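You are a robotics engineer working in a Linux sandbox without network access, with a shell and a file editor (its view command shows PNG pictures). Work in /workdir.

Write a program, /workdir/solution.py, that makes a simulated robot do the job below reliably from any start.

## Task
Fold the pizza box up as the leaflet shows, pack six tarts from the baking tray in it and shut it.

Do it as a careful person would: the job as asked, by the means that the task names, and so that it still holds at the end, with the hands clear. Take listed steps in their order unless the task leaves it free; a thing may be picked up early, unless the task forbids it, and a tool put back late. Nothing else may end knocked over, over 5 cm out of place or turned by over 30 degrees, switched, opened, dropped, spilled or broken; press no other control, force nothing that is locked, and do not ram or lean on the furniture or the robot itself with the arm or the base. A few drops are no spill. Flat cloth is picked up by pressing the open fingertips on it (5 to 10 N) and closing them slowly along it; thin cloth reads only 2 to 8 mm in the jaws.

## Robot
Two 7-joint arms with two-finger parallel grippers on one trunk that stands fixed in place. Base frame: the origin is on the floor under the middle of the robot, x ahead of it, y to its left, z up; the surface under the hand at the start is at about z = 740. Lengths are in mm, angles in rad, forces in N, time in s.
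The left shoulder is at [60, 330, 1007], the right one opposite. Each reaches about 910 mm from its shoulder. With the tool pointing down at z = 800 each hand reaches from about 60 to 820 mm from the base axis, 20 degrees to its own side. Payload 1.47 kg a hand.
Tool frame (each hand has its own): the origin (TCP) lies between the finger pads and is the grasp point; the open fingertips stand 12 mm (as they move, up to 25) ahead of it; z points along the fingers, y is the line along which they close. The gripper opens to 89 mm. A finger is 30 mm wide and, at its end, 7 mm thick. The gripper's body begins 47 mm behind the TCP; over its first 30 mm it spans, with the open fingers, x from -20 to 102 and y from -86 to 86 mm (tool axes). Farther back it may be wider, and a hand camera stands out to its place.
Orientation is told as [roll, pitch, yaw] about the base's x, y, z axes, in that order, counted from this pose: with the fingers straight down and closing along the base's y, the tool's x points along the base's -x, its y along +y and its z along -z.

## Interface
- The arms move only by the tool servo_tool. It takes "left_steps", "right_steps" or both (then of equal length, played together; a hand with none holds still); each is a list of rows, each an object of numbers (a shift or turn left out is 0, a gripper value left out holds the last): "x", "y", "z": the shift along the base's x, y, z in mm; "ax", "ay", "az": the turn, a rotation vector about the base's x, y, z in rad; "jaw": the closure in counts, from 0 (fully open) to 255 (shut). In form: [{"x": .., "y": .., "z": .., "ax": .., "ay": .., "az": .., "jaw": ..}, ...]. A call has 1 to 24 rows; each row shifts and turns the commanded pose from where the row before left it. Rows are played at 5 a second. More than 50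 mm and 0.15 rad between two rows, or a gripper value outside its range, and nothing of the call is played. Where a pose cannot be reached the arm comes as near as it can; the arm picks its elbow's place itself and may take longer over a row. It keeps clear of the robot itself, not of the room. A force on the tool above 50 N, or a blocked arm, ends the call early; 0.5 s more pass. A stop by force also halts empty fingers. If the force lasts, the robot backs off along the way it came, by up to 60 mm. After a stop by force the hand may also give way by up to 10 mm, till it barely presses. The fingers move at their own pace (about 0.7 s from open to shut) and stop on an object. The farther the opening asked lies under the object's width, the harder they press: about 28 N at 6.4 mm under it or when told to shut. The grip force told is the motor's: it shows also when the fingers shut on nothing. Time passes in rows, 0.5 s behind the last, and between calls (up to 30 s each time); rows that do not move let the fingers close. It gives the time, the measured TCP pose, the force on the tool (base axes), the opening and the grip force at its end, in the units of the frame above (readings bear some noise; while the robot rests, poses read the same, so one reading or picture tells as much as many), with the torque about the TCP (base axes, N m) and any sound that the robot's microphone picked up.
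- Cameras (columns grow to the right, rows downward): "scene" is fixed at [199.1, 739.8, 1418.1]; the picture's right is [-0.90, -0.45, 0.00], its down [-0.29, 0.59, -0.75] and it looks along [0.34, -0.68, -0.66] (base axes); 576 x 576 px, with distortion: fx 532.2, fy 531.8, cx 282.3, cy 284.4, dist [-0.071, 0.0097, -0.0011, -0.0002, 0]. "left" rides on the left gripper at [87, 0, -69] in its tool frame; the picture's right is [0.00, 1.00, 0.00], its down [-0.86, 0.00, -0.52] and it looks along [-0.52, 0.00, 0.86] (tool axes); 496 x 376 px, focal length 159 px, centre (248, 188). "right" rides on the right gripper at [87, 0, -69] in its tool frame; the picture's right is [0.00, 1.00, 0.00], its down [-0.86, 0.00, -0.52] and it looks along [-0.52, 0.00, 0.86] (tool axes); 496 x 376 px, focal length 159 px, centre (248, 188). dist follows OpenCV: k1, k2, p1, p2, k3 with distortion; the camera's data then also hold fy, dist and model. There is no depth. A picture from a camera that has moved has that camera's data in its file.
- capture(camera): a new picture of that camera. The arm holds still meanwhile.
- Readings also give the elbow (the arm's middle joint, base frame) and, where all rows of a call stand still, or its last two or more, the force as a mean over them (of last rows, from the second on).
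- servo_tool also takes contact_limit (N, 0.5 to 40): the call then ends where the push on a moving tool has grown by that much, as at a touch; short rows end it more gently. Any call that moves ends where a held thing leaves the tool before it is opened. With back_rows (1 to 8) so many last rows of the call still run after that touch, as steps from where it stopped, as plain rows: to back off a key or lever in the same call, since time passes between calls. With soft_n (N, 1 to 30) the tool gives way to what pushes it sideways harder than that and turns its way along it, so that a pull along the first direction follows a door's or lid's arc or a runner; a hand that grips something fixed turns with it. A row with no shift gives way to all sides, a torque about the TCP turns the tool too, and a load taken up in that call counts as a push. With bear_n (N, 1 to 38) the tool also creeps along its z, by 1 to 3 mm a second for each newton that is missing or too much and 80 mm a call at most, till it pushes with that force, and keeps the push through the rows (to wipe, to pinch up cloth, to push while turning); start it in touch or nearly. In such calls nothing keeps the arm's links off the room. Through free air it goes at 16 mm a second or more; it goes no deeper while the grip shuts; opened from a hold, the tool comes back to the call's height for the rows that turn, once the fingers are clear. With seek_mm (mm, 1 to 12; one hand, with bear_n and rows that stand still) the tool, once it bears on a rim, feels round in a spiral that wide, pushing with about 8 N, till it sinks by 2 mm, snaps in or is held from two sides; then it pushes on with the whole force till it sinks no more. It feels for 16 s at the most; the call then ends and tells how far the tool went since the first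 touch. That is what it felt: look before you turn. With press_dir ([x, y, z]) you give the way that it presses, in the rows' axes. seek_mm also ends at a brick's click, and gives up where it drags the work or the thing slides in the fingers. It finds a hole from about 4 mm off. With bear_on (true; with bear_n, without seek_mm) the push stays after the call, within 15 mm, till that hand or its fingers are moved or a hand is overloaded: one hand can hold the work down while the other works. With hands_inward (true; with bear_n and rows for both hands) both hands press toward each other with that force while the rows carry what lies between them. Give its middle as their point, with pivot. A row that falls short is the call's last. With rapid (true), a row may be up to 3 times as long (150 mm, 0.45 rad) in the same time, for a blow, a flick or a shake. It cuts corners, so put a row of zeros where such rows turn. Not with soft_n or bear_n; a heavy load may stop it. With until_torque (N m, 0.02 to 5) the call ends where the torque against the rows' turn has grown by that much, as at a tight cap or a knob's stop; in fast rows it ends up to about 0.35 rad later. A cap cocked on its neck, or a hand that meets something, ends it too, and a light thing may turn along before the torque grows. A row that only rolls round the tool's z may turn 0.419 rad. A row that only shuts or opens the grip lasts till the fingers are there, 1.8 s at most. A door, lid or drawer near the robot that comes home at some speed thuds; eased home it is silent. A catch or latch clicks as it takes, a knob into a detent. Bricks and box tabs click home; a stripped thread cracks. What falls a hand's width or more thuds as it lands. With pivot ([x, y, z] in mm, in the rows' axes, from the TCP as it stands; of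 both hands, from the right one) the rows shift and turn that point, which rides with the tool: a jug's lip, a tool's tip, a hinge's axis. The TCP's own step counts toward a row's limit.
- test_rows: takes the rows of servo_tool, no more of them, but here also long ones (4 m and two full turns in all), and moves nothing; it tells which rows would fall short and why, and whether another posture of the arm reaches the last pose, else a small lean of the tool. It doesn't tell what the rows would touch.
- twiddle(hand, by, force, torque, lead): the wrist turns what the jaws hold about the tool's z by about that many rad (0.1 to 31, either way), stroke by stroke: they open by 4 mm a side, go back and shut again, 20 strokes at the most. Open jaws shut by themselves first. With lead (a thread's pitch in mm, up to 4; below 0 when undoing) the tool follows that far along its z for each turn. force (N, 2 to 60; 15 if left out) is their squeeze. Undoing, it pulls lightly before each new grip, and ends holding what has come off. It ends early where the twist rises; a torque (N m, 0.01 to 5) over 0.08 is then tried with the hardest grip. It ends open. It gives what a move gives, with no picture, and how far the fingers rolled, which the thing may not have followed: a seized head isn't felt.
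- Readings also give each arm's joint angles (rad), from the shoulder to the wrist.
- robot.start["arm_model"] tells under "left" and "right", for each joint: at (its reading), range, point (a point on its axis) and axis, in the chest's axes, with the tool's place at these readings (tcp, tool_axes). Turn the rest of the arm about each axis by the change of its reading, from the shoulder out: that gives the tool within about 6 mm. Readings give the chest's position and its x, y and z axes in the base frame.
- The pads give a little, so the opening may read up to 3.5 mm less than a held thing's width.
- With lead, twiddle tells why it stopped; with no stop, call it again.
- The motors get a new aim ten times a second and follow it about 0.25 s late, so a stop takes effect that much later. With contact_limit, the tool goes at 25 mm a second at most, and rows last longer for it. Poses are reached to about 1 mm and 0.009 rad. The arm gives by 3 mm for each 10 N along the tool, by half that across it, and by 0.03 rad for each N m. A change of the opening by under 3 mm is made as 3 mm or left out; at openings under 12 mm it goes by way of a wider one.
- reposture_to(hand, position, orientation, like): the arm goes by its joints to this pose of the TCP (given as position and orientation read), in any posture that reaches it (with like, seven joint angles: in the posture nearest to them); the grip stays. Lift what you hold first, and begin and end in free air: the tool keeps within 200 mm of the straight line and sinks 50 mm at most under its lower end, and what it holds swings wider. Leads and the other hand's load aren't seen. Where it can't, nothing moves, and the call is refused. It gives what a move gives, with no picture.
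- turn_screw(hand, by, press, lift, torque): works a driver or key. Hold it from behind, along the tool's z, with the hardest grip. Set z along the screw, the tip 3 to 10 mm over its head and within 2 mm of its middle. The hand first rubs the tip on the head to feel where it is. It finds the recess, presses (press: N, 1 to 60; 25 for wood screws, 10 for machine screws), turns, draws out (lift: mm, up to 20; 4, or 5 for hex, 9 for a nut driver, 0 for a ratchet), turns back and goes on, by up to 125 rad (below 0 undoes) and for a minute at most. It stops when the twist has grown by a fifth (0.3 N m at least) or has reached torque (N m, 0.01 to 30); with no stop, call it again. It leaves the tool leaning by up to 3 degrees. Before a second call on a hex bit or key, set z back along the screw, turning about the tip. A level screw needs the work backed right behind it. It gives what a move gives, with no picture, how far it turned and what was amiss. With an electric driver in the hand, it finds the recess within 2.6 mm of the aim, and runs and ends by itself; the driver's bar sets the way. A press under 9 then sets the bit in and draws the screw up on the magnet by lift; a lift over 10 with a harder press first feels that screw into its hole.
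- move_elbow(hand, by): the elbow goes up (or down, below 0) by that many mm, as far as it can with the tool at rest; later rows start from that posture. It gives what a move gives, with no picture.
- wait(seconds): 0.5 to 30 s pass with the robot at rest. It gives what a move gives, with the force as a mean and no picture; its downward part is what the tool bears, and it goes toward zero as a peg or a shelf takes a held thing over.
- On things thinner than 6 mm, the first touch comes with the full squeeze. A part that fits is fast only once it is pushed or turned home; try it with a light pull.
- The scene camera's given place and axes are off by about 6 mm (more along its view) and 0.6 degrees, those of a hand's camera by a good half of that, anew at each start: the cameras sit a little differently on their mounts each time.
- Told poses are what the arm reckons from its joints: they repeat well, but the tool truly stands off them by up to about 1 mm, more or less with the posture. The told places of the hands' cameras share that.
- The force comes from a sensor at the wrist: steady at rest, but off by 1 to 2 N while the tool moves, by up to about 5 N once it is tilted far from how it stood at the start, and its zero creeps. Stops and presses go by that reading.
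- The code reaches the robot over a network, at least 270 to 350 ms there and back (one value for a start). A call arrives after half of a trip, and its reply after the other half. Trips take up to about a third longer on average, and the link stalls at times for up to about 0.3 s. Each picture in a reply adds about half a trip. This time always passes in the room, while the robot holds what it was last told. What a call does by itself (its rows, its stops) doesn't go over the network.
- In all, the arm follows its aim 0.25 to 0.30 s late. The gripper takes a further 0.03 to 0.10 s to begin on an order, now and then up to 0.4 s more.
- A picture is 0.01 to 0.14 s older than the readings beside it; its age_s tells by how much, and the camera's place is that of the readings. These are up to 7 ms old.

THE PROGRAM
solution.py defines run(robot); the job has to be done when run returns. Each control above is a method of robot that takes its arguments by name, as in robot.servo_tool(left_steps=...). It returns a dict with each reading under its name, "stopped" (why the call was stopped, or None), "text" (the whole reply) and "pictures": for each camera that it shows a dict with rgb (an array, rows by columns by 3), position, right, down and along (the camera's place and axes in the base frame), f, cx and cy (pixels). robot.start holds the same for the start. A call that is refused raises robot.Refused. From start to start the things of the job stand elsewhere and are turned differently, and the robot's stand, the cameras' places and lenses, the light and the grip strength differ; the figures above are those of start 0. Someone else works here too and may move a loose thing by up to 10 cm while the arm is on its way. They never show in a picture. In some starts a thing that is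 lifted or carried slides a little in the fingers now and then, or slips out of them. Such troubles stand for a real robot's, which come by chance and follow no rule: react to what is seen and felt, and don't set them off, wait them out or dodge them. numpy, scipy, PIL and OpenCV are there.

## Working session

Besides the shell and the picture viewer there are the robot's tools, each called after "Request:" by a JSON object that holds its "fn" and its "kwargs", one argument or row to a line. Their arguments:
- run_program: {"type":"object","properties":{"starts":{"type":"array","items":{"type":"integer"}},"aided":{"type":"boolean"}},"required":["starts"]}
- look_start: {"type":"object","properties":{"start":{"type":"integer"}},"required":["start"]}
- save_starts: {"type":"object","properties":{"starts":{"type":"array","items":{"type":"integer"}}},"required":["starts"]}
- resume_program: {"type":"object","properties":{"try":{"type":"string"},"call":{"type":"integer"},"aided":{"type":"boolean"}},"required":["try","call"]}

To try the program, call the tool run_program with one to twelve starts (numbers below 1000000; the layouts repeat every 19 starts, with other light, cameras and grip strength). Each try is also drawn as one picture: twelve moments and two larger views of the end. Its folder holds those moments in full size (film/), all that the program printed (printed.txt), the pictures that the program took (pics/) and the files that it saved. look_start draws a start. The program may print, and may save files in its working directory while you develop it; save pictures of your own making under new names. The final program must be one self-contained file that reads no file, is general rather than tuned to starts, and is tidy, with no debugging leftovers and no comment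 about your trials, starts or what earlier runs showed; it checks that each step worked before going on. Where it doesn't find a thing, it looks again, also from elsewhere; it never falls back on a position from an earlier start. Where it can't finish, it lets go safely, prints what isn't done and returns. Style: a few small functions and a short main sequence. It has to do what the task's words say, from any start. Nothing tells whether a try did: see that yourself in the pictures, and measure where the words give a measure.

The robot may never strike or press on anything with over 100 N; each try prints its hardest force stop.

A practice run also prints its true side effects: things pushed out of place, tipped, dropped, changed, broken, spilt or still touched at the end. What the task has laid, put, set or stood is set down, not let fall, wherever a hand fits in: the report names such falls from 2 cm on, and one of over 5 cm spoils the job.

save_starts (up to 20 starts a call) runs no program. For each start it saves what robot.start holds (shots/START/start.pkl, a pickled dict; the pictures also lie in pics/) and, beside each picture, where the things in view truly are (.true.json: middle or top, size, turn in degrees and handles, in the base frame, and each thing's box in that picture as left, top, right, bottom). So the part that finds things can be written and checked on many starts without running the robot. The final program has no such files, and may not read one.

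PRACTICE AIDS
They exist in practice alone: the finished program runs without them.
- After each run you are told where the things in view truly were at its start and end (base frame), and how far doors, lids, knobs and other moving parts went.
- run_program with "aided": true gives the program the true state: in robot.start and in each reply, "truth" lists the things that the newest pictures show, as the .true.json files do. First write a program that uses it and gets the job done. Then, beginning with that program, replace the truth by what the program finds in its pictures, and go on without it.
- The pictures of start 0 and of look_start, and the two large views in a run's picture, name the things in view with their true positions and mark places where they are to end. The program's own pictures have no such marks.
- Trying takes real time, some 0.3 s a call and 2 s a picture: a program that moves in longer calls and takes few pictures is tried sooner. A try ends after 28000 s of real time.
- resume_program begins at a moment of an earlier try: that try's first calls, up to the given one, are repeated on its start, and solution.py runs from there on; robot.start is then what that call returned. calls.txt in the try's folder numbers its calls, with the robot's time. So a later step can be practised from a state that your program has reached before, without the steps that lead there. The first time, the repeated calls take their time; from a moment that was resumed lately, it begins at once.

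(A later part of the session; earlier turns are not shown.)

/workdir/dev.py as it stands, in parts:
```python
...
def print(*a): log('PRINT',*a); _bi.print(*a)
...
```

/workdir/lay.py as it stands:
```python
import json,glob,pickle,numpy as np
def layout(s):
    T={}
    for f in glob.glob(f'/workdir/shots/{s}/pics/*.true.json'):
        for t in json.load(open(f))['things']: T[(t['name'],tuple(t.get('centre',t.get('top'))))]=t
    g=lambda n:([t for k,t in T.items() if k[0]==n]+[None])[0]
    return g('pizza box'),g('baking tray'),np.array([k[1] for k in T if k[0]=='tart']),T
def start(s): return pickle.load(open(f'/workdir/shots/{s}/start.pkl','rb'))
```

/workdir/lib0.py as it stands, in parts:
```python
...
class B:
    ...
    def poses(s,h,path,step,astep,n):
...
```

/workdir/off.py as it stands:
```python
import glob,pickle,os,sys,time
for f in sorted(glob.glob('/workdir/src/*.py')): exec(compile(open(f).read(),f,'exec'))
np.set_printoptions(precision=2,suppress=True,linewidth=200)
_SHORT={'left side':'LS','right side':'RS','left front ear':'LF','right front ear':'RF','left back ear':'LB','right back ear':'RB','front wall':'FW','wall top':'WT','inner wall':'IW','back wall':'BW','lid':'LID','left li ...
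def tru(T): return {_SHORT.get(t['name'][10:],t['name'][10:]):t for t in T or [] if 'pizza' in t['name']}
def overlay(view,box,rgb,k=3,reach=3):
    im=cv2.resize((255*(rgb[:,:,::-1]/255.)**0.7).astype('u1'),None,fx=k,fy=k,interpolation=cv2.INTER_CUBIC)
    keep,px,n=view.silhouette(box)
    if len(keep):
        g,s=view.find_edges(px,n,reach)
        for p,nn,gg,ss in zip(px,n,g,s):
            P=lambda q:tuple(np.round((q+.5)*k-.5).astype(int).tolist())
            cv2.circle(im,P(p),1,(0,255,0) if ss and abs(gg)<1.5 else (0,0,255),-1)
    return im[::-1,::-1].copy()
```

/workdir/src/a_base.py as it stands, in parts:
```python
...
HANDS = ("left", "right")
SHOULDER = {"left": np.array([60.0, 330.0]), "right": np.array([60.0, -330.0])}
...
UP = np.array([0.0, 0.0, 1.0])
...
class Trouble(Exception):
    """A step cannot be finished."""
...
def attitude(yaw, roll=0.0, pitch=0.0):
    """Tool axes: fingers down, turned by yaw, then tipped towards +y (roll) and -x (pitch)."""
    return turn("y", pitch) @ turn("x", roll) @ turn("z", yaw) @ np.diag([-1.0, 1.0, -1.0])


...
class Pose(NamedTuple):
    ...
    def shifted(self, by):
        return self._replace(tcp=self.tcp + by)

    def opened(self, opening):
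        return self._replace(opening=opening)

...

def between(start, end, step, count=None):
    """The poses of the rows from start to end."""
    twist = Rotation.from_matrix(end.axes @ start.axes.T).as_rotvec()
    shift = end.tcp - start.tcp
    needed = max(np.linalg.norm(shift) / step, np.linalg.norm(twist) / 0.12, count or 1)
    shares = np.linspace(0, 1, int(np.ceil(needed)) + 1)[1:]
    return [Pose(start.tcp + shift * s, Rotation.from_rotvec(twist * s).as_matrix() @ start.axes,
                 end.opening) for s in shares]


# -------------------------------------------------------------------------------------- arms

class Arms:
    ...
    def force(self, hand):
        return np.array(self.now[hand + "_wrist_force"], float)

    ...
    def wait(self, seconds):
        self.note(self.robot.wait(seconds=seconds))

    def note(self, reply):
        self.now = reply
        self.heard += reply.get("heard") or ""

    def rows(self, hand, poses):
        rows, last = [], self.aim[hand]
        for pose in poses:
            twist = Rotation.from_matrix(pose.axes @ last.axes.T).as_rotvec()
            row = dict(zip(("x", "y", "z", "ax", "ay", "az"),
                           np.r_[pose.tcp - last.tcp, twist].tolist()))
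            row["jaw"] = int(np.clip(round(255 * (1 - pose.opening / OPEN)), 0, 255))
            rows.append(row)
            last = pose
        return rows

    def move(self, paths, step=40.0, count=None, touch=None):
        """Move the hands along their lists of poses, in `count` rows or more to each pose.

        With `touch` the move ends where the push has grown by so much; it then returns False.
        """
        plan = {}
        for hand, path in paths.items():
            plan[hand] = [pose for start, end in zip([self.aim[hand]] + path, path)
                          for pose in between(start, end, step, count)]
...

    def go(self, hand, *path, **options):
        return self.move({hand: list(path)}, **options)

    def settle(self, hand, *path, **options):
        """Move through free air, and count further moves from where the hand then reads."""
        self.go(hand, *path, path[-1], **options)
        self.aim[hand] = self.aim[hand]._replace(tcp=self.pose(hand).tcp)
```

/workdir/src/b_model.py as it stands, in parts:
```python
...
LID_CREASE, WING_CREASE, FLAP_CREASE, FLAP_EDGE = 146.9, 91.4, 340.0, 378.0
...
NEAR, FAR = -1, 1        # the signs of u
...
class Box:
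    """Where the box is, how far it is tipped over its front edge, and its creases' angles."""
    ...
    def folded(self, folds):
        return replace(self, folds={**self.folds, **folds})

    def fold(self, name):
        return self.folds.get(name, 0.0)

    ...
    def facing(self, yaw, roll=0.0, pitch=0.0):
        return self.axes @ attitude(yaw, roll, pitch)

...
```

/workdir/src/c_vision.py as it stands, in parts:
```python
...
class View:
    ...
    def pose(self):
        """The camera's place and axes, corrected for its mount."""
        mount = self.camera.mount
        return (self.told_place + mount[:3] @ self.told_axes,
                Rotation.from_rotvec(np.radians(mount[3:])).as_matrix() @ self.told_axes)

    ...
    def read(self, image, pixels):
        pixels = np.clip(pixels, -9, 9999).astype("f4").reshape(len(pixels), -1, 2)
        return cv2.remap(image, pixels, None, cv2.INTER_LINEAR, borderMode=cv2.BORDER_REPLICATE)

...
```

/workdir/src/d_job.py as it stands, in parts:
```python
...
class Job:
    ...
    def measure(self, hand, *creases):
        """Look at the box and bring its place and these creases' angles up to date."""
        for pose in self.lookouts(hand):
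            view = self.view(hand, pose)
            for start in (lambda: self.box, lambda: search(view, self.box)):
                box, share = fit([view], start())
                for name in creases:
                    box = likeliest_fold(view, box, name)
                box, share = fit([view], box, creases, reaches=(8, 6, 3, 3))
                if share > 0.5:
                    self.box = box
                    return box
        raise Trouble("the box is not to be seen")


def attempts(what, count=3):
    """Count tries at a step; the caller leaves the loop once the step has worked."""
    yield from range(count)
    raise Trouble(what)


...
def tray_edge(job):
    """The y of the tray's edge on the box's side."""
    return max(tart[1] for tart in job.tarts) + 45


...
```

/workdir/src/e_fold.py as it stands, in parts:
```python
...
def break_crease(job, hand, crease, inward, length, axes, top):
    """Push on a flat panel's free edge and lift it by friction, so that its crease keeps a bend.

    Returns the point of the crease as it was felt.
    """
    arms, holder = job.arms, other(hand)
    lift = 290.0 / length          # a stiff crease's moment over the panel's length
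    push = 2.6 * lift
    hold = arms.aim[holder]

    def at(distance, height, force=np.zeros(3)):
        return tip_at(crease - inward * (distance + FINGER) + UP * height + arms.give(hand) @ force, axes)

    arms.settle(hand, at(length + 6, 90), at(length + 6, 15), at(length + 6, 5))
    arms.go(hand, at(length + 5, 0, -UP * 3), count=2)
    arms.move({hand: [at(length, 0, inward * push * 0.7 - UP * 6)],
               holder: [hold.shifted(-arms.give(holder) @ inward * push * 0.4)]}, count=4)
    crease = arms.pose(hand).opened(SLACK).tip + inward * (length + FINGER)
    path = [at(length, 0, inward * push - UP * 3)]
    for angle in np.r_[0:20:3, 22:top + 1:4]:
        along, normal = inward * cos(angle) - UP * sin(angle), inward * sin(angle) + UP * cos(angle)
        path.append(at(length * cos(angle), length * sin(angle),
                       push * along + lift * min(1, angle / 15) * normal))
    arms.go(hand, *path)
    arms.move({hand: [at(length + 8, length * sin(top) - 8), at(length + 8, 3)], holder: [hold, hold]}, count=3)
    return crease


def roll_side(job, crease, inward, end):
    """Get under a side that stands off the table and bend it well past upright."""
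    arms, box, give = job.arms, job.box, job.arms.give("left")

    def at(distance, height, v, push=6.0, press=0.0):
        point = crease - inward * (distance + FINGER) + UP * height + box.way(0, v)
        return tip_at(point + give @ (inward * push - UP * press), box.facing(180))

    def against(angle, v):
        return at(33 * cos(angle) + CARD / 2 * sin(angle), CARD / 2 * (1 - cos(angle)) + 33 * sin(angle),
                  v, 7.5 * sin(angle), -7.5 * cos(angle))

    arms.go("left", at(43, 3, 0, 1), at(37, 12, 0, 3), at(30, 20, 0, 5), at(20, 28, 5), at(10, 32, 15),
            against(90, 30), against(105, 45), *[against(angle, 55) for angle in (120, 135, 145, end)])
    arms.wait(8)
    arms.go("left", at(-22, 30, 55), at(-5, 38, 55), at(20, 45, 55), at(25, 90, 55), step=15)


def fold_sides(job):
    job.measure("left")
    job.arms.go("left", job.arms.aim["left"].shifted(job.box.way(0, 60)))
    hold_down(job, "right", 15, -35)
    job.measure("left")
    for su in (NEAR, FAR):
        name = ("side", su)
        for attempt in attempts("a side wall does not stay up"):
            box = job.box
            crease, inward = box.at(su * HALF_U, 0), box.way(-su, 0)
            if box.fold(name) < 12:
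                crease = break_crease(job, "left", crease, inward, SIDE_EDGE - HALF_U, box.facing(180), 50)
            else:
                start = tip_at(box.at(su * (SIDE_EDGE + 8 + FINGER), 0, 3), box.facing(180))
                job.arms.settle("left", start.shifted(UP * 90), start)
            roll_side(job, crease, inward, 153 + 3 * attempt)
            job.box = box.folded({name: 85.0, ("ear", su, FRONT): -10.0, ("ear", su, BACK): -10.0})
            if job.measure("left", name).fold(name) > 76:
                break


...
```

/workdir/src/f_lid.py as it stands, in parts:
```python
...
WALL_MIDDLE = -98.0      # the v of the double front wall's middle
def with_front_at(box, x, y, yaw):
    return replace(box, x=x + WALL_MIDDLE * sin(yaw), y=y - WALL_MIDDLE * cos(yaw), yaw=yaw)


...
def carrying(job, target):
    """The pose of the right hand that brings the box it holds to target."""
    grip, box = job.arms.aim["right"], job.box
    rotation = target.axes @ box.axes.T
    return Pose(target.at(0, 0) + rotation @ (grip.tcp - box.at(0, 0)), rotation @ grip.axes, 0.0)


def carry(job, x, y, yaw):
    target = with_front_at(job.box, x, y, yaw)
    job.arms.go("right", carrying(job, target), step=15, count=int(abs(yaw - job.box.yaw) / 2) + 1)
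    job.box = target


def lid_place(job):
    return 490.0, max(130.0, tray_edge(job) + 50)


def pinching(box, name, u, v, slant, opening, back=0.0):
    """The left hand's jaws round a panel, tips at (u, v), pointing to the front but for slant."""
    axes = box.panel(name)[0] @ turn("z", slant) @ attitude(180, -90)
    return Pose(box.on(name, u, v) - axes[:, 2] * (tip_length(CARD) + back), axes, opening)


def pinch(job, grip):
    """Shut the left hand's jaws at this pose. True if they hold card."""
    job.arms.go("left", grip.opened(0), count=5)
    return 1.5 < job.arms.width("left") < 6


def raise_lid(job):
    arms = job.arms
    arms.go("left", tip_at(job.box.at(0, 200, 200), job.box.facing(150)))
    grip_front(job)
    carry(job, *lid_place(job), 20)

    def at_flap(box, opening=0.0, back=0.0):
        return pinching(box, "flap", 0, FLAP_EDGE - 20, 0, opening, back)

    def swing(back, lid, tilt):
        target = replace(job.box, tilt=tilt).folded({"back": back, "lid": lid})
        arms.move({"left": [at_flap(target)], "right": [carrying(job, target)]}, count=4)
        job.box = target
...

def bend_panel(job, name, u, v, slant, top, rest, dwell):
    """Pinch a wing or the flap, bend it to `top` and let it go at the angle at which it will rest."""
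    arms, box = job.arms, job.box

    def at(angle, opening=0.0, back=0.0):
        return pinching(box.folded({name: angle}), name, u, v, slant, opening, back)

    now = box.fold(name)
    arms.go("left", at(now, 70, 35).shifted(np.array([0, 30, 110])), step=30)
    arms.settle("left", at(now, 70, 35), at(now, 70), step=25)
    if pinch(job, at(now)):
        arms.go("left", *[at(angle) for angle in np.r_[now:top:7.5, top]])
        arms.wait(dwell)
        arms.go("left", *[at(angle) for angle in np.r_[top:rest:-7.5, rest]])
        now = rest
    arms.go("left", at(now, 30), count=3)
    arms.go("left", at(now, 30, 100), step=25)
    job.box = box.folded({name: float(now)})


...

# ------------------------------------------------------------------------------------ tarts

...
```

```bash
cd /workdir && cat > ik.py <<'E'
exec(open('/workdir/off.py').read()); exec(open('/workdir/lay.py').read())
S0=start(0); MODEL=S0['arm_model']; CH=np.array(S0['chest position'])
def fk(hand,q):
    m=MODEL[hand]; axes,shift,J=np.eye(3),np.zeros(3),[]
    for axis,point,zero,angle in zip(np.array(m['axis']),np.array(m['point']),m['at'],q):
        J.append((axes@axis,axes@point+shift+CH))
        bend=Rotation.from_rotvec(axis*(angle-zero)).as_matrix()
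        axes,shift=axes@bend,shift+axes@(point-bend@point)
    return axes@np.array(m['tcp'])+shift+CH, axes@np.array(m['tool_axes']).T, J
def ik(hand,q,pose,it=30):
    q=np.array(q,float); R=np.array(MODEL[hand]['range'])
    for _ in range(it):
        p,A,J=fk(hand,q)
        e=np.r_[(pose.tcp-p)/300,Rotation.from_matrix(pose.axes@A.T).as_rotvec()]
        if np.linalg.norm(e)<1e-3: break
        Jm=np.array([np.r_[np.cross(a,p-o)/300,a] for a,o in J]).T
        q=np.clip(q+Jm.T@np.linalg.solve(Jm@Jm.T+1e-3*np.eye(6),e),R[:,0],R[:,1])
    return q,np.linalg.norm(e)*300
def wd(hand,pose): return np.linalg.norm(pose.tcp-pose.axes[:,2]*265-np.r_[SHOULDER[hand],1007])
if __name__=='__main__' and len(sys.argv)>1:
    print(MODEL['left']); p,A,J=fk('left',MODEL['left']['at']); print(p,A); 
    for a,o in J: print(a,o)
E
python3 ik.py x
```

```text
{'at': [0.71454, -0.14905, -0.21014, 1.9628, -0.03246, 1.3254, -2.62585], 'range': [[-3.05433, 3.05433], [-2.02458, 2.05949], [-3.05433, 3.05433], [-0.05236, 3.15905], [-3.05433, 3.05433], [-1.65806, 3.10669], [-3.05433, 3.05433]], 'point': [[60.0, 330.0, 0.0], [60.0, 330.0, 0.0], [27.1, 358.5, 289.8], [72.7, 333.5, 297.4], [379.5, 162.9, 289.0], [379.5, 162.9, 289.0], [445.6, 125.6, 192.0]], 'axis': [[0.0, 0.0, -1.0], [0.6553, 0.7554, 0.0], [0.1121, -0.0973, -0.9889], [0.485, 0.874, -0.031], [-0.8444, 0.4772, 0.2437], [0.4921, 0.8705, 0.0006], [0.0004, -0.0009, 1.0]], 'slides': [False, False, False, False, False, False, False], 'tcp': [445.6, 125.8, 42.2], 'tool_axes': [[-1.0, -0.0011, 0.0004], [-0.0011, 1.0, 0.0009], [-0.0004, 0.0009, -1.0]]}
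[ 445.5  125.9 1049.2] [[-1. -0. -0.]
 [-0.  1.  0.]
 [ 0.  0. -1.]]
[ 0.  0. -1.] [  59.9  330.1 1007. ]
[0.66 0.76 0.  ] [  59.9  330.1 1007. ]
[ 0.11 -0.1  -0.99] [  27.   358.6 1296.8]
[ 0.48  0.87 -0.03] [  72.6  333.6 1304.4]
[-0.84  0.48  0.24] [ 379.4  163.  1296. ]
[0.49 0.87 0.  ] [ 379.4  163.  1296. ]
[ 0. -0.  1.] [ 445.5  125.7 1199. ]
```

```bash
cd /workdir && cat > tmp/k1.py <<'E'
exec(open('/workdir/ik.py').read())
R=np.array(MODEL['left']['range'])
def follow(hand,q,poses):
    p,A,_=fk(hand,q); last=Pose(p,A,0); Q=[];E=[];W=[]
    for pose in poses:
        for b in between(last,pose,40):
            q,e=ik(hand,q,b); Q.append(q);E.append(e); W.append(np.linalg.norm(fk(hand,q)[2][5][1]-np.r_[SHOULDER[hand],1007]))
        last=pose
    return np.array(Q),np.array(E),np.array(W)
q0=np.array(MODEL['left']['at'])
Q,_,_=follow('left',q0,[Pose(np.array([445,200,1000.]),attitude(90),0),Pose(np.array([400,330,1000.]),attitude(180),0)]); q0=Q[-1]; print(q0)
base=Box(0,0,0,0,{'back':34.,'lid':4.})
for name,u,v,slant,top,yaws in ((("wing", FAR),118.4,275,-70,146,(15,25,35,45)),(("wing", NEAR),-119.4,290,60,146,(-30,-15,0)),("flap",0,360,0,115,(-10,10,25))):
  for x in (440,490,540):
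    for yaw in yaws:
        box=with_front_at(base,x,130,yaw)
        at=lambda a,o=0,b=0: pinching(box.folded({name:a}),name,u,v,slant,o,b)
        look=Pose(box.at(-40,130,270),box.facing(180),0)
        Q,E,W=follow('left',q0,[look,at(0,70,35).shifted(np.array([0,30,110])),at(0,70,35)]+[at(a) for a in np.r_[0:top:15,top]]+[at(86 if top>120 else 60,30,100),look])
        m=np.minimum(Q-R[:,0],R[:,1]-Q).min(0)
        print(name,x,yaw,'err %.0f'%E.max(),'W %d-%d'%(W.min(),W.max()),'margin',m,'|q6|min %.2f'%np.abs(Q[:,5]).min(),'dq %.2f'%np.abs(np.diff(Q,axis=0)).max())
E
python3 tmp/k1.py
```

```text
[ 0.16 -0.47 -0.14  2.39 -0.06  1.22  0.06]
('wing', 1) 440 15 err 1067 W 133-648 margin [0. 0. 0. 0. 0. 0. 0.] |q6|min 1.25 dq 6.11
('wing', 1) 440 25 err 267 W 133-648 margin [0.   0.15 1.49 0.   0.69 0.   0.65] |q6|min 0.06 dq 5.10
('wing', 1) 440 35 err 311 W 133-615 margin [0.   0.   0.   0.   0.   0.29 0.  ] |q6|min 0.20 dq 3.88
('wing', 1) 440 45 err 140 W 133-551 margin [1.24 0.   1.87 0.   1.78 0.64 1.43] |q6|min 1.24 dq 1.40
('wing', 1) 490 15 err 884 W 159-648 margin [0. 0. 0. 0. 0. 0. 0.] |q6|min 0.28 dq 6.11
('wing', 1) 490 25 err 381 W 135-648 margin [0.51 0.   0.25 0.   0.49 0.   1.39] |q6|min 1.24 dq 2.23
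('wing', 1) 490 35 err 43 W 133-647 margin [2.46 0.84 2.37 0.   1.18 0.32 1.9 ] |q6|min 0.53 dq 0.48
('wing', 1) 490 45 err 194 W 133-581 margin [1.17 0.08 1.48 0.   1.28 0.57 1.09] |q6|min 1.05 dq 2.59
('wing', 1) 540 15 err 1150 W 133-648 margin [0. 0. 0. 0. 0. 0. 0.] |q6|min 1.22 dq 6.11
('wing', 1) 540 25 err 1138 W 133-648 margin [0. 0. 0. 0. 0. 0. 0.] |q6|min 0.10 dq 6.00
('wing', 1) 540 35 err 496 W 348-648 margin [0.   0.11 0.   0.   0.   0.   0.  ] |q6|min 1.03 dq 4.40
('wing', 1) 540 45 err 0 W 135-612 margin [2.58 1.03 2.36 0.01 1.62 0.53 2.04] |q6|min 0.79 dq 0.23
('wing', -1) 440 -30 err 0 W 339-623 margin [2.59 1.08 2.28 0.71 1.67 1.16 1.39] |q6|min 0.49 dq 0.24
('wing', -1) 440 -15 err 0 W 234-565 margin [2.28 1.31 1.21 0.34 2.06 1.24 1.22] |q6|min 0.36 dq 0.20
('wing', -1) 440 0 err 57 W 133-491 margin [2.3  0.78 1.29 0.   2.82 1.37 1.07] |q6|min 0.42 dq 0.17
('wing', -1) 490 -30 err 83 W 383-648 margin [2.57 0.82 2.44 0.49 1.65 0.95 1.48] |q6|min 0.54 dq 0.45
('wing', -1) 490 -15 err 0 W 277-611 margin [2.59 1.2  1.81 0.49 1.51 1.14 1.32] |q6|min 0.31 dq 0.26
('wing', -1) 490 0 err 0 W 142-539 margin [2.08 0.92 1.35 0.03 2.52 1.25 0.97] |q6|min 0.10 dq 0.19
('wing', -1) 540 -30 err 715 W 385-647 margin [2.46 0.   2.42 0.   1.65 0.   1.57] |q6|min 0.58 dq 1.95
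('wing', -1) 540 -15 err 672 W 325-647 margin [2.68 0.   2.26 0.   1.49 0.   1.4 ] |q6|min 0.33 dq 0.66
('wing', -1) 540 0 err 0 W 197-587 margin [2.01 0.95 1.4  0.22 1.9  1.13 0.94] |q6|min 0.01 dq 0.28
flap 440 -10 err 749 W 375-643 margin [0. 0. 0. 0. 0. 0. 0.] |q6|min 1.09 dq 6.11
flap 440 10 err 0 W 301-542 margin [1.3  0.42 0.75 0.57 2.21 0.89 1.78] |q6|min 1.02 dq 0.40
flap 440 25 err 0 W 251-429 margin [2.79 1.08 1.63 0.4  2.31 1.43 1.99] |q6|min 1.16 dq 0.19
flap 490 -10 err 61 W 381-647 margin [1.86 0.57 2.12 0.   1.6  0.51 2.2 ] |q6|min 0.93 dq 0.73
flap 490 10 err 0 W 352-561 margin [2.57 1.52 1.96 0.76 2.04 0.94 1.91] |q6|min 0.98 dq 0.23
flap 490 25 err 0 W 287-439 margin [2.65 1.27 1.57 0.52 2.26 1.46 1.99] |q6|min 1.06 dq 0.25
flap 540 -10 err 806 W 133-648 margin [0.   0.   1.74 0.   0.   0.   0.92] |q6|min 1.20 dq 4.66
flap 540 10 err 0 W 383-582 margin [2.46 1.49 2.24 0.87 2.1  0.98 2.02] |q6|min 0.96 dq 0.20
flap 540 25 err 0 W 343-464 margin [1.44 0.33 0.85 0.72 2.13 1.26 2.02] |q6|min 1.22 dq 0.40
```

```bash
cd /workdir && cat > tmp/k2.py <<'E'
exec(open('/workdir/tmp/k1.py').read().split('base=Box')[0])
base=Box(0,0,0,0,{'back':34.,'lid':4.})
for name,u,v,slant,top,yaws in ((("wing", FAR),118.4,275,-70,146,((35,5),(40,10),(40,0),(35,15))),(("wing", NEAR),-119.4,290,60,146,((-20,5),(-20,15),(-15,10))),("flap",0,360,0,115,((15,15),(20,20)))):
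  for x,y in ((460,130),(490,130),(490,180)):
    for y0,y1 in yaws:
        B=lambda a: with_front_at(base,x,y,y0+(y1-y0)*a/top)
        at=lambda a,o=0,b=0: pinching(B(a).folded({name:a}),name,u,v,slant,o,b)
        rest=86 if top>120 else 60
        look=lambda box:Pose(box.at(-40,130,270),box.facing(180),0)
        Q,E,W=follow('left',q0,[look(B(0)),at(0,70,35).shifted(np.array([0,30,110])),at(0,70,35)]+[at(a) for a in np.r_[0:top:15,top,top:rest:-15]]+[at(rest,30,100),look(B(rest))])
        m=np.minimum(Q-R[:,0],R[:,1]-Q).min(0)
        print(name,x,y,y0,y1,'err %.0f'%E.max(),'W %d-%d'%(W.min(),W.max()),'margin',m,'|q6|min %.2f'%np.abs(Q[:,5]).min(),'dq %.2f'%np.abs(np.diff(Q,axis=0)).max())
E
python3 tmp/k2.py
```

```text
[ 0.16 -0.47 -0.14  2.39 -0.06  1.22  0.06]
('wing', 1) 460 130 35 5 err 0 W 271-628 margin [2.15 0.96 1.72 0.47 0.   0.44 1.81] |q6|min 0.01 dq 0.66
('wing', 1) 460 130 40 10 err 0 W 250-596 margin [2.4  1.06 1.91 0.39 0.21 0.55 1.85] |q6|min 0.11 dq 0.46
('wing', 1) 460 130 40 0 err 7 W 290-596 margin [1.75 1.02 0.97 0.53 0.   0.   0.76] |q6|min 0.00 dq 1.16
('wing', 1) 460 130 35 15 err 0 W 230-628 margin [2.6  0.96 2.13 0.32 0.34 0.44 1.85] |q6|min 0.17 dq 0.41
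('wing', 1) 490 130 35 5 err 66 W 302-647 margin [1.85 0.84 1.05 0.57 0.   0.   0.68] |q6|min 0.00 dq 0.97
('wing', 1) 490 130 40 10 err 1 W 278-616 margin [2.37 1.01 2.01 0.49 0.   0.5  1.86] |q6|min 0.08 dq 0.54
('wing', 1) 490 130 40 0 err 0 W 305-616 margin [1.36 1.01 1.72 0.58 0.   0.5  1.74] |q6|min 0.00 dq 1.15
('wing', 1) 490 130 35 15 err 0 W 260-647 margin [2.46 0.84 2.13 0.43 0.29 0.32 1.83] |q6|min 0.17 dq 0.48
('wing', 1) 490 180 35 5 err 1425 W 314-648 margin [0. 0. 0. 0. 0. 0. 0.] |q6|min 1.24 dq 6.11
('wing', 1) 490 180 40 10 err 0 W 291-647 margin [2.07 0.83 1.54 0.54 0.   0.3  1.72] |q6|min 0.01 dq 0.84
('wing', 1) 490 180 40 0 err 0 W 306-647 margin [2.3  0.83 1.88 0.56 2.   0.3  1.6 ] |q6|min 0.04 dq 0.48
('wing', 1) 490 180 35 15 err 426 W 260-648 margin [0.01 0.07 0.   0.   0.   0.15 0.91] |q6|min 0.00 dq 4.44
('wing', -1) 460 130 -20 5 err 0 W 226-483 margin [2.15 1.46 1.89 0.31 1.58 1.32 0.98] |q6|min 0.32 dq 0.28
('wing', -1) 460 130 -20 15 err 0 W 202-442 margin [1.87 1.29 1.89 0.23 1.58 1.32 0.9 ] |q6|min 0.31 dq 0.31
('wing', -1) 460 130 -15 10 err 0 W 194-456 margin [1.79 1.29 1.1  0.2  1.83 1.4  0.88] |q6|min 0.32 dq 0.32
('wing', -1) 490 130 -20 5 err 0 W 251-511 margin [2.33 1.57 2.19 0.4  1.57 1.33 1.  ] |q6|min 0.29 dq 0.27
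('wing', -1) 490 130 -20 15 err 0 W 226-467 margin [2.04 1.42 2.19 0.31 1.57 1.4  0.88] |q6|min 0.27 dq 0.27
('wing', -1) 490 130 -15 10 err 0 W 217-483 margin [2.02 1.43 1.79 0.28 1.51 1.37 0.89] |q6|min 0.24 dq 0.34
('wing', -1) 490 180 -20 5 err 0 W 278-527 margin [2.51 1.49 2.26 0.49 1.62 1.3  1.16] |q6|min 0.36 dq 0.26
('wing', -1) 490 180 -20 15 err 0 W 252-474 margin [2.22 1.49 2.25 0.4  1.62 1.3  1.01] |q6|min 0.34 dq 0.26
('wing', -1) 490 180 -15 10 err 0 W 245-501 margin [2.22 1.52 2.03 0.38 1.58 1.32 1.04] |q6|min 0.32 dq 0.24
flap 460 130 15 15 err 0 W 316-520 margin [1.33 0.09 0.75 0.63 2.08 0.87 1.72] |q6|min 1.24 dq 0.47
flap 460 130 20 20 err 0 W 285-468 margin [2.41 1.28 1.35 0.52 2.19 1.35 2.03] |q6|min 1.05 dq 0.39
flap 490 130 15 15 err 0 W 333-526 margin [1.34 0.46 0.83 0.69 2.18 0.98 1.87] |q6|min 1.09 dq 0.39
flap 490 130 20 20 err 0 W 327-494 margin [1.39 0.11 0.77 0.67 2.08 0.95 1.78] |q6|min 1.24 dq 0.69
flap 490 180 15 15 err 0 W 340-566 margin [2.42 1.46 1.64 0.71 2.01 0.88 1.85] |q6|min 1.00 dq 0.32
flap 490 180 20 20 err 0 W 320-533 margin [1.46 0.42 0.79 0.64 2.18 0.93 1.82] |q6|min 1.08 dq 0.43
```

```bash
cd /workdir && cat > tmp/k2.py <<'E'
exec(open('/workdir/tmp/k1.py').read().split('base=Box')[0])
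base=Box(0,0,0,0,{'back':34.,'lid':4.})
def rep(tag,poses):
    Q,E,W=follow('left',q0,poses)
    m=np.minimum(Q-R[:,0],R[:,1]-Q).min(0)
    print(*tag,'err %.0f'%E.max(),'W %d-%d'%(W.min(),W.max()),'margin',m,'|q6|min %.2f'%np.abs(Q[:,5]).min(),'dq %.2f'%np.abs(np.diff(Q,axis=0)).max())
look=lambda box:Pose(box.at(-40,130,270),box.facing(180),0)
for x,y in ((510,160),(535,160)):
  for name,u,v,slant,top,yaws in ((("wing", FAR),118.4,275,-70,146,((45,35),(45,30),(45,25),(50,30))),(("wing", NEAR),-119.4,290,60,146,((-10,0),(-5,5),(-10,-10),(0,0))),("flap",0,360,0,115,((20,20),(30,30),(40,40)))):
    for y0,y1 in yaws:
        B=lambda a: with_front_at(base,x,y,y0+(y1-y0)*a/top)
        at=lambda a,o=0,b=0: pinching(B(a).folded({name:a}),name,u,v,slant,o,b)
        rest=86 if top>120 else 60
        rep((name,x,y,y0,y1),[look(B(0)),at(0,70,35).shifted(np.array([0,0,90])),at(0,70,35)]+[at(a) for a in np.r_[0:top:15,top,top:rest:-15]]+[at(rest,30,100),look(B(rest))])
  for yaw in (20,30,40):
    b=with_front_at(Box(0,0,0),x,y,yaw)
    af=lambda t,bk,l,back=0: pinching(replace(b,tilt=t).folded({'back':bk,'lid':l}),"flap", 0, FLAP_EDGE - 20, 0, 0, back)
    rep(('raise',x,y,yaw),[Pose(b.at(-40,130,150),b.facing(180),0),Pose(b.at(0, 450, 220), b.facing(180, -45), 80),af(15,-3,-2,60),af(15,-3,-2),af(0,20,8),af(0,50,8),af(0,90,8),af(0,48,0),af(0,48,0,60),look(b)])
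E
python3 tmp/k2.py
```

```text
[ 0.16 -0.47 -0.14  2.39 -0.06  1.22  0.06]
('wing', 1) 510 160 45 35 err 0 W 156-591 margin [2.63 1.02 2.26 0.08 0.94 0.61 1.95] |q6|min 0.49 dq 0.27
('wing', 1) 510 160 45 30 err 0 W 194-591 margin [2.63 1.02 2.26 0.21 0.72 0.61 1.93] |q6|min 0.39 dq 0.30
('wing', 1) 510 160 45 25 err 0 W 233-591 margin [2.63 1.02 2.26 0.34 0.53 0.61 1.91] |q6|min 0.29 dq 0.35
('wing', 1) 510 160 50 30 err 0 W 191-555 margin [2.57 1.1  2.15 0.19 0.75 0.68 1.94] |q6|min 0.45 dq 0.29
('wing', -1) 510 160 -10 0 err 0 W 272-572 margin [1.53 0.8  0.98 0.47 1.41 1.03 1.32] |q6|min 0.92 dq 0.36
('wing', -1) 510 160 -5 5 err 0 W 214-540 margin [2.03 1.21 1.3  0.27 1.94 1.25 0.96] |q6|min 0.20 dq 0.23
('wing', -1) 510 160 -10 -10 err 0 W 291-617 margin [1.63 0.76 1.06 0.54 1.44 0.98 1.32] |q6|min 0.92 dq 0.31
('wing', -1) 510 160 0 0 err 0 W 186-567 margin [2.08 0.97 1.36 0.18 2.28 1.19 1.03] |q6|min 0.09 dq 0.21
flap 510 160 20 20 err 0 W 338-489 margin [1.44 0.43 0.84 0.7  2.15 1.1  1.87] |q6|min 1.13 dq 0.38
flap 510 160 30 30 err 0 W 287-396 margin [2.73 1.24 1.61 0.52 2.28 1.54 1.99] |q6|min 1.06 dq 0.19
flap 510 160 40 40 err 0 W 232-349 margin [2.89 0.87 1.76 0.33 2.46 1.45 1.88] |q6|min 1.19 dq 0.15
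raise 510 160 20 err 0 W 288-564 margin [2.23 1.04 1.79 0.53 2.03 0.8  1.69] |q6|min 0.87 dq 0.39
raise 510 160 30 err 0 W 243-465 margin [2.23 1.03 0.88 0.37 2.65 1.5  2.31] |q6|min 0.89 dq 0.38
raise 510 160 40 err 0 W 194-397 margin [2.72 0.88 1.09 0.21 2.89 1.58 2.2 ] |q6|min 0.94 dq 0.22
('wing', 1) 535 160 45 35 err 0 W 186-607 margin [2.58 0.97 2.36 0.18 0.92 0.58 1.98] |q6|min 0.47 dq 0.27
('wing', 1) 535 160 45 30 err 0 W 222-607 margin [2.58 0.97 2.36 0.3  0.71 0.58 1.96] |q6|min 0.37 dq 0.31
('wing', 1) 535 160 45 25 err 0 W 258-607 margin [2.58 0.97 2.36 0.42 0.49 0.58 1.93] |q6|min 0.26 dq 0.37
('wing', 1) 535 160 50 30 err 0 W 220-570 margin [2.63 1.08 2.25 0.29 0.72 0.67 1.97] |q6|min 0.40 dq 0.30
('wing', -1) 535 160 -10 0 err 0 W 272-588 margin [2.61 1.31 2.   0.47 1.46 1.18 1.19] |q6|min 0.24 dq 0.28
('wing', -1) 535 160 -5 5 err 0 W 236-563 margin [2.18 1.38 1.19 0.35 1.65 1.22 1.  ] |q6|min 0.18 dq 0.28
('wing', -1) 535 160 -10 -10 err 0 W 297-636 margin [2.73 1.02 2.   0.56 1.46 1.01 1.36] |q6|min 0.29 dq 0.28
('wing', -1) 535 160 0 0 err 0 W 214-589 margin [2.14 1.02 1.37 0.27 2.   1.14 1.04] |q6|min 0.04 dq 0.24
flap 535 160 20 20 err 0 W 356-497 margin [2.62 1.58 1.83 0.77 2.15 1.15 1.95] |q6|min 1.00 dq 0.25
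flap 535 160 30 30 err 0 W 303-403 margin [2.64 1.34 1.57 0.58 2.27 1.53 2.  ] |q6|min 1.02 dq 0.21
flap 535 160 40 40 err 0 W 241-361 margin [2.91 0.96 1.78 0.36 2.44 1.44 1.89] |q6|min 1.10 dq 0.15
raise 535 160 20 err 0 W 309-569 margin [2.21 1.05 1.98 0.6  2.   0.84 1.76] |q6|min 0.85 dq 0.26
raise 535 160 30 err 0 W 262-467 margin [2.17 1.04 0.87 0.43 2.59 1.53 2.31] |q6|min 0.87 dq 0.45
raise 535 160 40 err 0 W 208-415 margin [2.72 0.94 1.08 0.25 2.92 1.65 2.2 ] |q6|min 0.90 dq 0.24
```

```bash
cd /workdir && python3 - <<'E'
s=open('src/a_base.py').read()
a=s.index('def between'); b=s.index('# -------------------------------------------------------------------------------------- arms')
s=s[:a]+'''def twist_between(start, end):
    return Rotation.from_matrix(end.axes @ start.axes.T).as_rotvec()


def rows_needed(start, end, step):
    return int(np.ceil(max(np.linalg.norm(end.tcp - start.tcp) / step,
                           np.linalg.norm(twist_between(start, end)) / 0.12, 1)))


def between(start, end, count):
    """The poses of so many rows from start to end."""
    twist = twist_between(start, end)
    return [Pose(start.tcp + (end.tcp - start.tcp) * share,
                 Rotation.from_rotvec(twist * share).as_matrix() @ start.axes, end.opening)
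            for share in np.arange(1, count + 1) / count]


'''+s[b:]
s=s.replace('''            twist = Rotation.from_matrix(pose.axes @ last.axes.T).as_rotvec()
            row = dict(zip(("x", "y", "z", "ax", "ay", "az"),
                           np.r_[pose.tcp - last.tcp, twist].tolist()))''','''            row = dict(zip(("x", "y", "z", "ax", "ay", "az"),
                           np.r_[pose.tcp - last.tcp, twist_between(last, pose)].tolist()))''')
a=s.index('    def move(self'); b=s.index('    def go(self')
s=s[:a]+'''    def plan(self, paths, step, count):
        """Cut paths of equally many poses into rows, so that the hands pass their poses together."""
        plan = {hand: [self.aim[hand]] for hand in paths}
        for goals in zip(*paths.values()):
            rows = max(count, *(rows_needed(plan[hand][-1], goal, step) for hand, goal in zip(paths, goals)))
            for hand, goal in zip(paths, goals):
                plan[hand] += between(plan[hand][-1], goal, rows)
        return {hand: poses[1:] for hand, poses in plan.items()}

    def move(self, paths, step=40.0, count=1, touch=None):
        """Move the hands along their lists of poses, in `count` rows or more to each pose.

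        With `touch` the move ends where the push has grown by so much; it then returns False.
        """
        plan = self.plan(paths, step, count)
        while any(plan.values()):
            steps = {hand + "_steps": self.rows(hand, poses[:24]) for hand, poses in plan.items()}
            self.note(self.robot.servo_tool(**steps, **({"contact_limit": touch} if touch else {})))
            stop = self.now["stopped"]
            if not stop:
                self.aim.update({hand: poses[:24][-1] for hand, poses in plan.items()})
                plan = {hand: poses[24:] for hand, poses in plan.items()}
                continue
            done = int((re.findall(r"row (\\d+)", stop) or [1])[0]) - 1
            rest = {hand: poses[done:] or poses[-1:] for hand, poses in plan.items()}
            size = len(next(iter(rest.values())))
            rest = {hand: rest.get(hand, [self.aim[hand]] * size) for hand in HANDS}
            self.aim = {hand: self.pose(hand).opened(rest[hand][0].opening) for hand in HANDS}
            if "held thing left" not in stop:
                if touch:
                    return False
                raise Trouble("a move was stopped: " + stop)
            plan = self.plan(rest, 40.0, 1)
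        for hand in paths:
            loaded = np.linalg.norm(self.force(hand)) > 6
            if np.linalg.norm(self.pose(hand).tcp - self.aim[hand].tcp) > (45 if loaded else 8):
                self.aim[hand] = self.pose(hand).opened(self.aim[hand].opening)
                raise Trouble("the %s hand does not reach its place" % hand)
        return True

'''+s[b:]
open('src/a_base.py','w').write(s)

s=open('src/e_fold.py').read()
s=s.replace('''    arms.move({hand: [at(length, 0, inward * push * 0.7 - UP * 6)],''','''    arms.move({hand: [at(length, 0, inward * push * 0.7 - UP * 6)],''')
s=s.replace("arms.wait(8)","arms.wait(12)").replace("153 + 3 * attempt","160 + 3 * attempt")
open('src/e_fold.py','w').write(s)

s=open('src/f_lid.py').read()
s=s.replace("return 490.0, max(130.0, tray_edge(job) + 50)","return 535.0, max(160.0, tray_edge(job) + 75)").replace("carry(job, *lid_place(job), 20)","carry(job, *lid_place(job), 25)")
a=s.index('def bend_panel'); b=s.index('# ------------------------------------------------------------------------------------ tarts')
s=s[:a]+'''class Bend(NamedTuple):
    """How a wing or the flap is folded."""
    name: object
    grip: tuple          # u, v and slant of the pinch
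    top: float           # bent to this angle for `dwell` seconds, it will rest at `rest`
    dwell: float
    rest: float
    yaws: tuple          # the box is turned meanwhile, which keeps the left arm within its reach


BENDS = (Bend(("wing", FAR), (118.4, 275, -70), 146, 8, 86, (46, 30)),
         Bend(("wing", NEAR), (-119.4, 290, 60), 146, 8, 86, (-10, -2)),
         Bend("flap", (0, FLAP_EDGE - 18, 0), 115, 0.5, 60, (25, 25)))


def bend_panel(job, bend):
    """Pinch a panel, bend it over and let it go at the angle at which it will rest."""
    arms, first, now = job.arms, job.box, job.box.fold(bend.name)
    x, y, _ = first.at(0, WALL_MIDDLE)

    def swing(start, end):
        boxes = [with_front_at(first, x, y, first.yaw + np.interp(angle, (now, bend.top), (0, np.diff(bend.yaws)[0])))
                 .folded({bend.name: angle}) for angle in np.linspace(start, end, int(abs(end - start) / 6) + 2)]
        arms.move({"left": [pinching(box, bend.name, *bend.grip, 0) for box in boxes],
                   "right": [carrying(job, box) for box in boxes]})
        job.box = boxes[-1]

    def at(opening, back=0.0):
        return pinching(job.box, bend.name, *bend.grip, opening, back)

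    arms.go("left", at(70, 35).shifted(UP * 90), step=30)
    arms.settle("left", at(70, 35), at(70), step=25)
    if pinch(job, at(70)):
        swing(now, bend.top)
        arms.wait(bend.dwell)
        swing(bend.top, bend.rest)
    arms.go("left", at(30), count=3)
    arms.go("left", at(30, 100), step=25)


def fold_wings_and_flap(job):
    for bend in BENDS:
        for _ in attempts("a wing or the flap does not stay folded"):
            carry(job, *lid_place(job), bend.yaws[0])
            job.measure("left", "back")
            bend_panel(job, bend)
            if job.measure("left", "back", bend.name).fold(bend.name) > bend.rest - 12:
                break


'''+s[b:]
open('src/f_lid.py','w').write(s)
E
sed -i 's/if share > 0.5:/if share > 0.42:/' src/d_job.py
./mk "RESUME=('057_start0',1)"; echo ok
```

```text
ok
```

Request:
{"fn": "resume_program", "kwargs": {
  "try": "057_start0",
  "call": 26,
  "aided": true
}}

```text
start 0: the program ran to its end; ended at 663 s after 276 calls; force stops 0; side effects: none; picture: runs/058_start0/film.png
truly, at the start (base frame, mm): pizza box middle [590.0, 131.0, 741.0], turned 0.0 degrees; tart middle [659.0, -205.0, 754.0], turned 14.0 degrees; pizza box inside top [590.0, 132.0, 743.0], turned 0.0 degrees; tart middle [661.0, -122.0, 754.0], turned -43.0 degrees; tart middle [493.0, -118.0, 754.0], turned 89.0 degrees; tart middle [577.0, -120.0, 754.0], turned -157.0 degrees; tart middle [491.0, -201.0, 754.0], turned 146.0 degrees; tart middle [575.0, -203.0, 754.0], turned -100.0 degrees; pizza box left side middle [471.0, 130.0, 741.0], turned to 0.0 degrees (shut 90.0, open 0.0); baking tray middle [576.0, -162.0, 744.0], turned 89.0 degrees; pizza box left front ear middle [472.0, 3.0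, 741.0], turned to -0.0 degrees (shut 90.0, open 0.0); pizza box left back ear middle [471.0, 254.0, 741.0], turned to 0.0 degrees (shut 90.0, open 0.0); rinse arm middle [655.0, -360.0, 762.0], turned 0.0 degrees; wash nozzle middle [545.0, -515.0, 764.0], turned -90.0 degrees; wash arm middle [655.0, -435.0, 764.0], turned 0.0 degrees; pizza box front wall middle [591.0, 6.0, 741.0], turned to -0.0 degrees (shut 90.0, open 0.0)
truly, at the end (base frame, mm): pizza box inside top [447.0, 53.0, 743.0], turned 0.0 degrees; tart middle [526.0, -164.0, 754.0], turned -157.0 degrees; pizza box wall top middle [446.0, -47.0, 787.0], turned to 89.7 degrees (shut 90.0, open 0.0); pizza box front wall middle [446.0, -50.0, 764.0], turned to 89.3 degrees (shut 90.0, open 0.0); pizza box inner wall middle [446.0, -43.0, 764.0], turned to 89.4 degrees (shut 90.0, open 0.0); pizza box lid flap middle [446.0, -39.0, 764.0], turned to 85.5 degrees (shut 90.0, open 0.0); baking tray middle [576.0, -162.0, 744.0], turned 89.0 degrees; pizza box lid middle [447.0, 59.0, 784.0], turned to 94.1 degrees (shut 90.0, open 0.0); pizza box back wall middle [447.0, 154.0, 764.0], turned to 87.3 degrees (shut 90.0, open 0.0); pizza box right side middle [544.0, 51.0, 764.0], turned to 89.4 degrees (shut 90.0, open 0.0); pizza box right lid wing middle [540.0, 56.0, 767.0], turned to 87.6 degrees (shut 90.0, open 0.0); pizza box left side middle [350.0, 52.0, 764.0], turned to 90.3 degrees (shut 90.0, open 0.0); pizza box left lid wing middle [354.0, 56.0, 767.0], turned to 87.7 degrees (shut 90.0, open 0.0); rinse arm middle [655.0, -360.0, 762.0], turned 0.0 degrees; wash arm middle [655.0, -435.0, 764.0], turned 0.0 degrees
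truly, parts that move: pizza box left side turns from 90 (shut) to 0 (open) degrees: 0 at the start, 0 to 154.7 on the way, 90.3 at the end; pizza box left front ear turns from 90 (shut) to 0 (open) degrees: -0 at the start, -59.3 to 116.3 on the way, 89.6 at the end; pizza box left back ear turns from 90 (shut) to 0 (open) degrees: 0 at the start, -59.3 to 148.4 on the way, 89.4 at the end; pizza box front wall turns from 90 (shut) to 0 (open) degrees: -0 at the start, -0 to 91.1 on the way, 89.3 at the end; pizza box inner wall turns from 90 (shut) to 0 (open) degrees: 0 at the start, -0.2 to 109.1 on the way, 89.4 at the end; pizza box wall top turns from 90 (shut) to 0 (open) degrees: 0 at the start, -0.5 to 98.7 on the way, 89.7 at the end; pizza box back wall turns from 90 (shut) to 0 (open) degrees: -0 at the start, -2.4 to 90.5 on the way, 87.3 at the end; pizza box lid turns from 90 (shut) to 0 (open) degrees: 0 at the start, -2.4 to 94.1 on the way, 94.1 at the end
```

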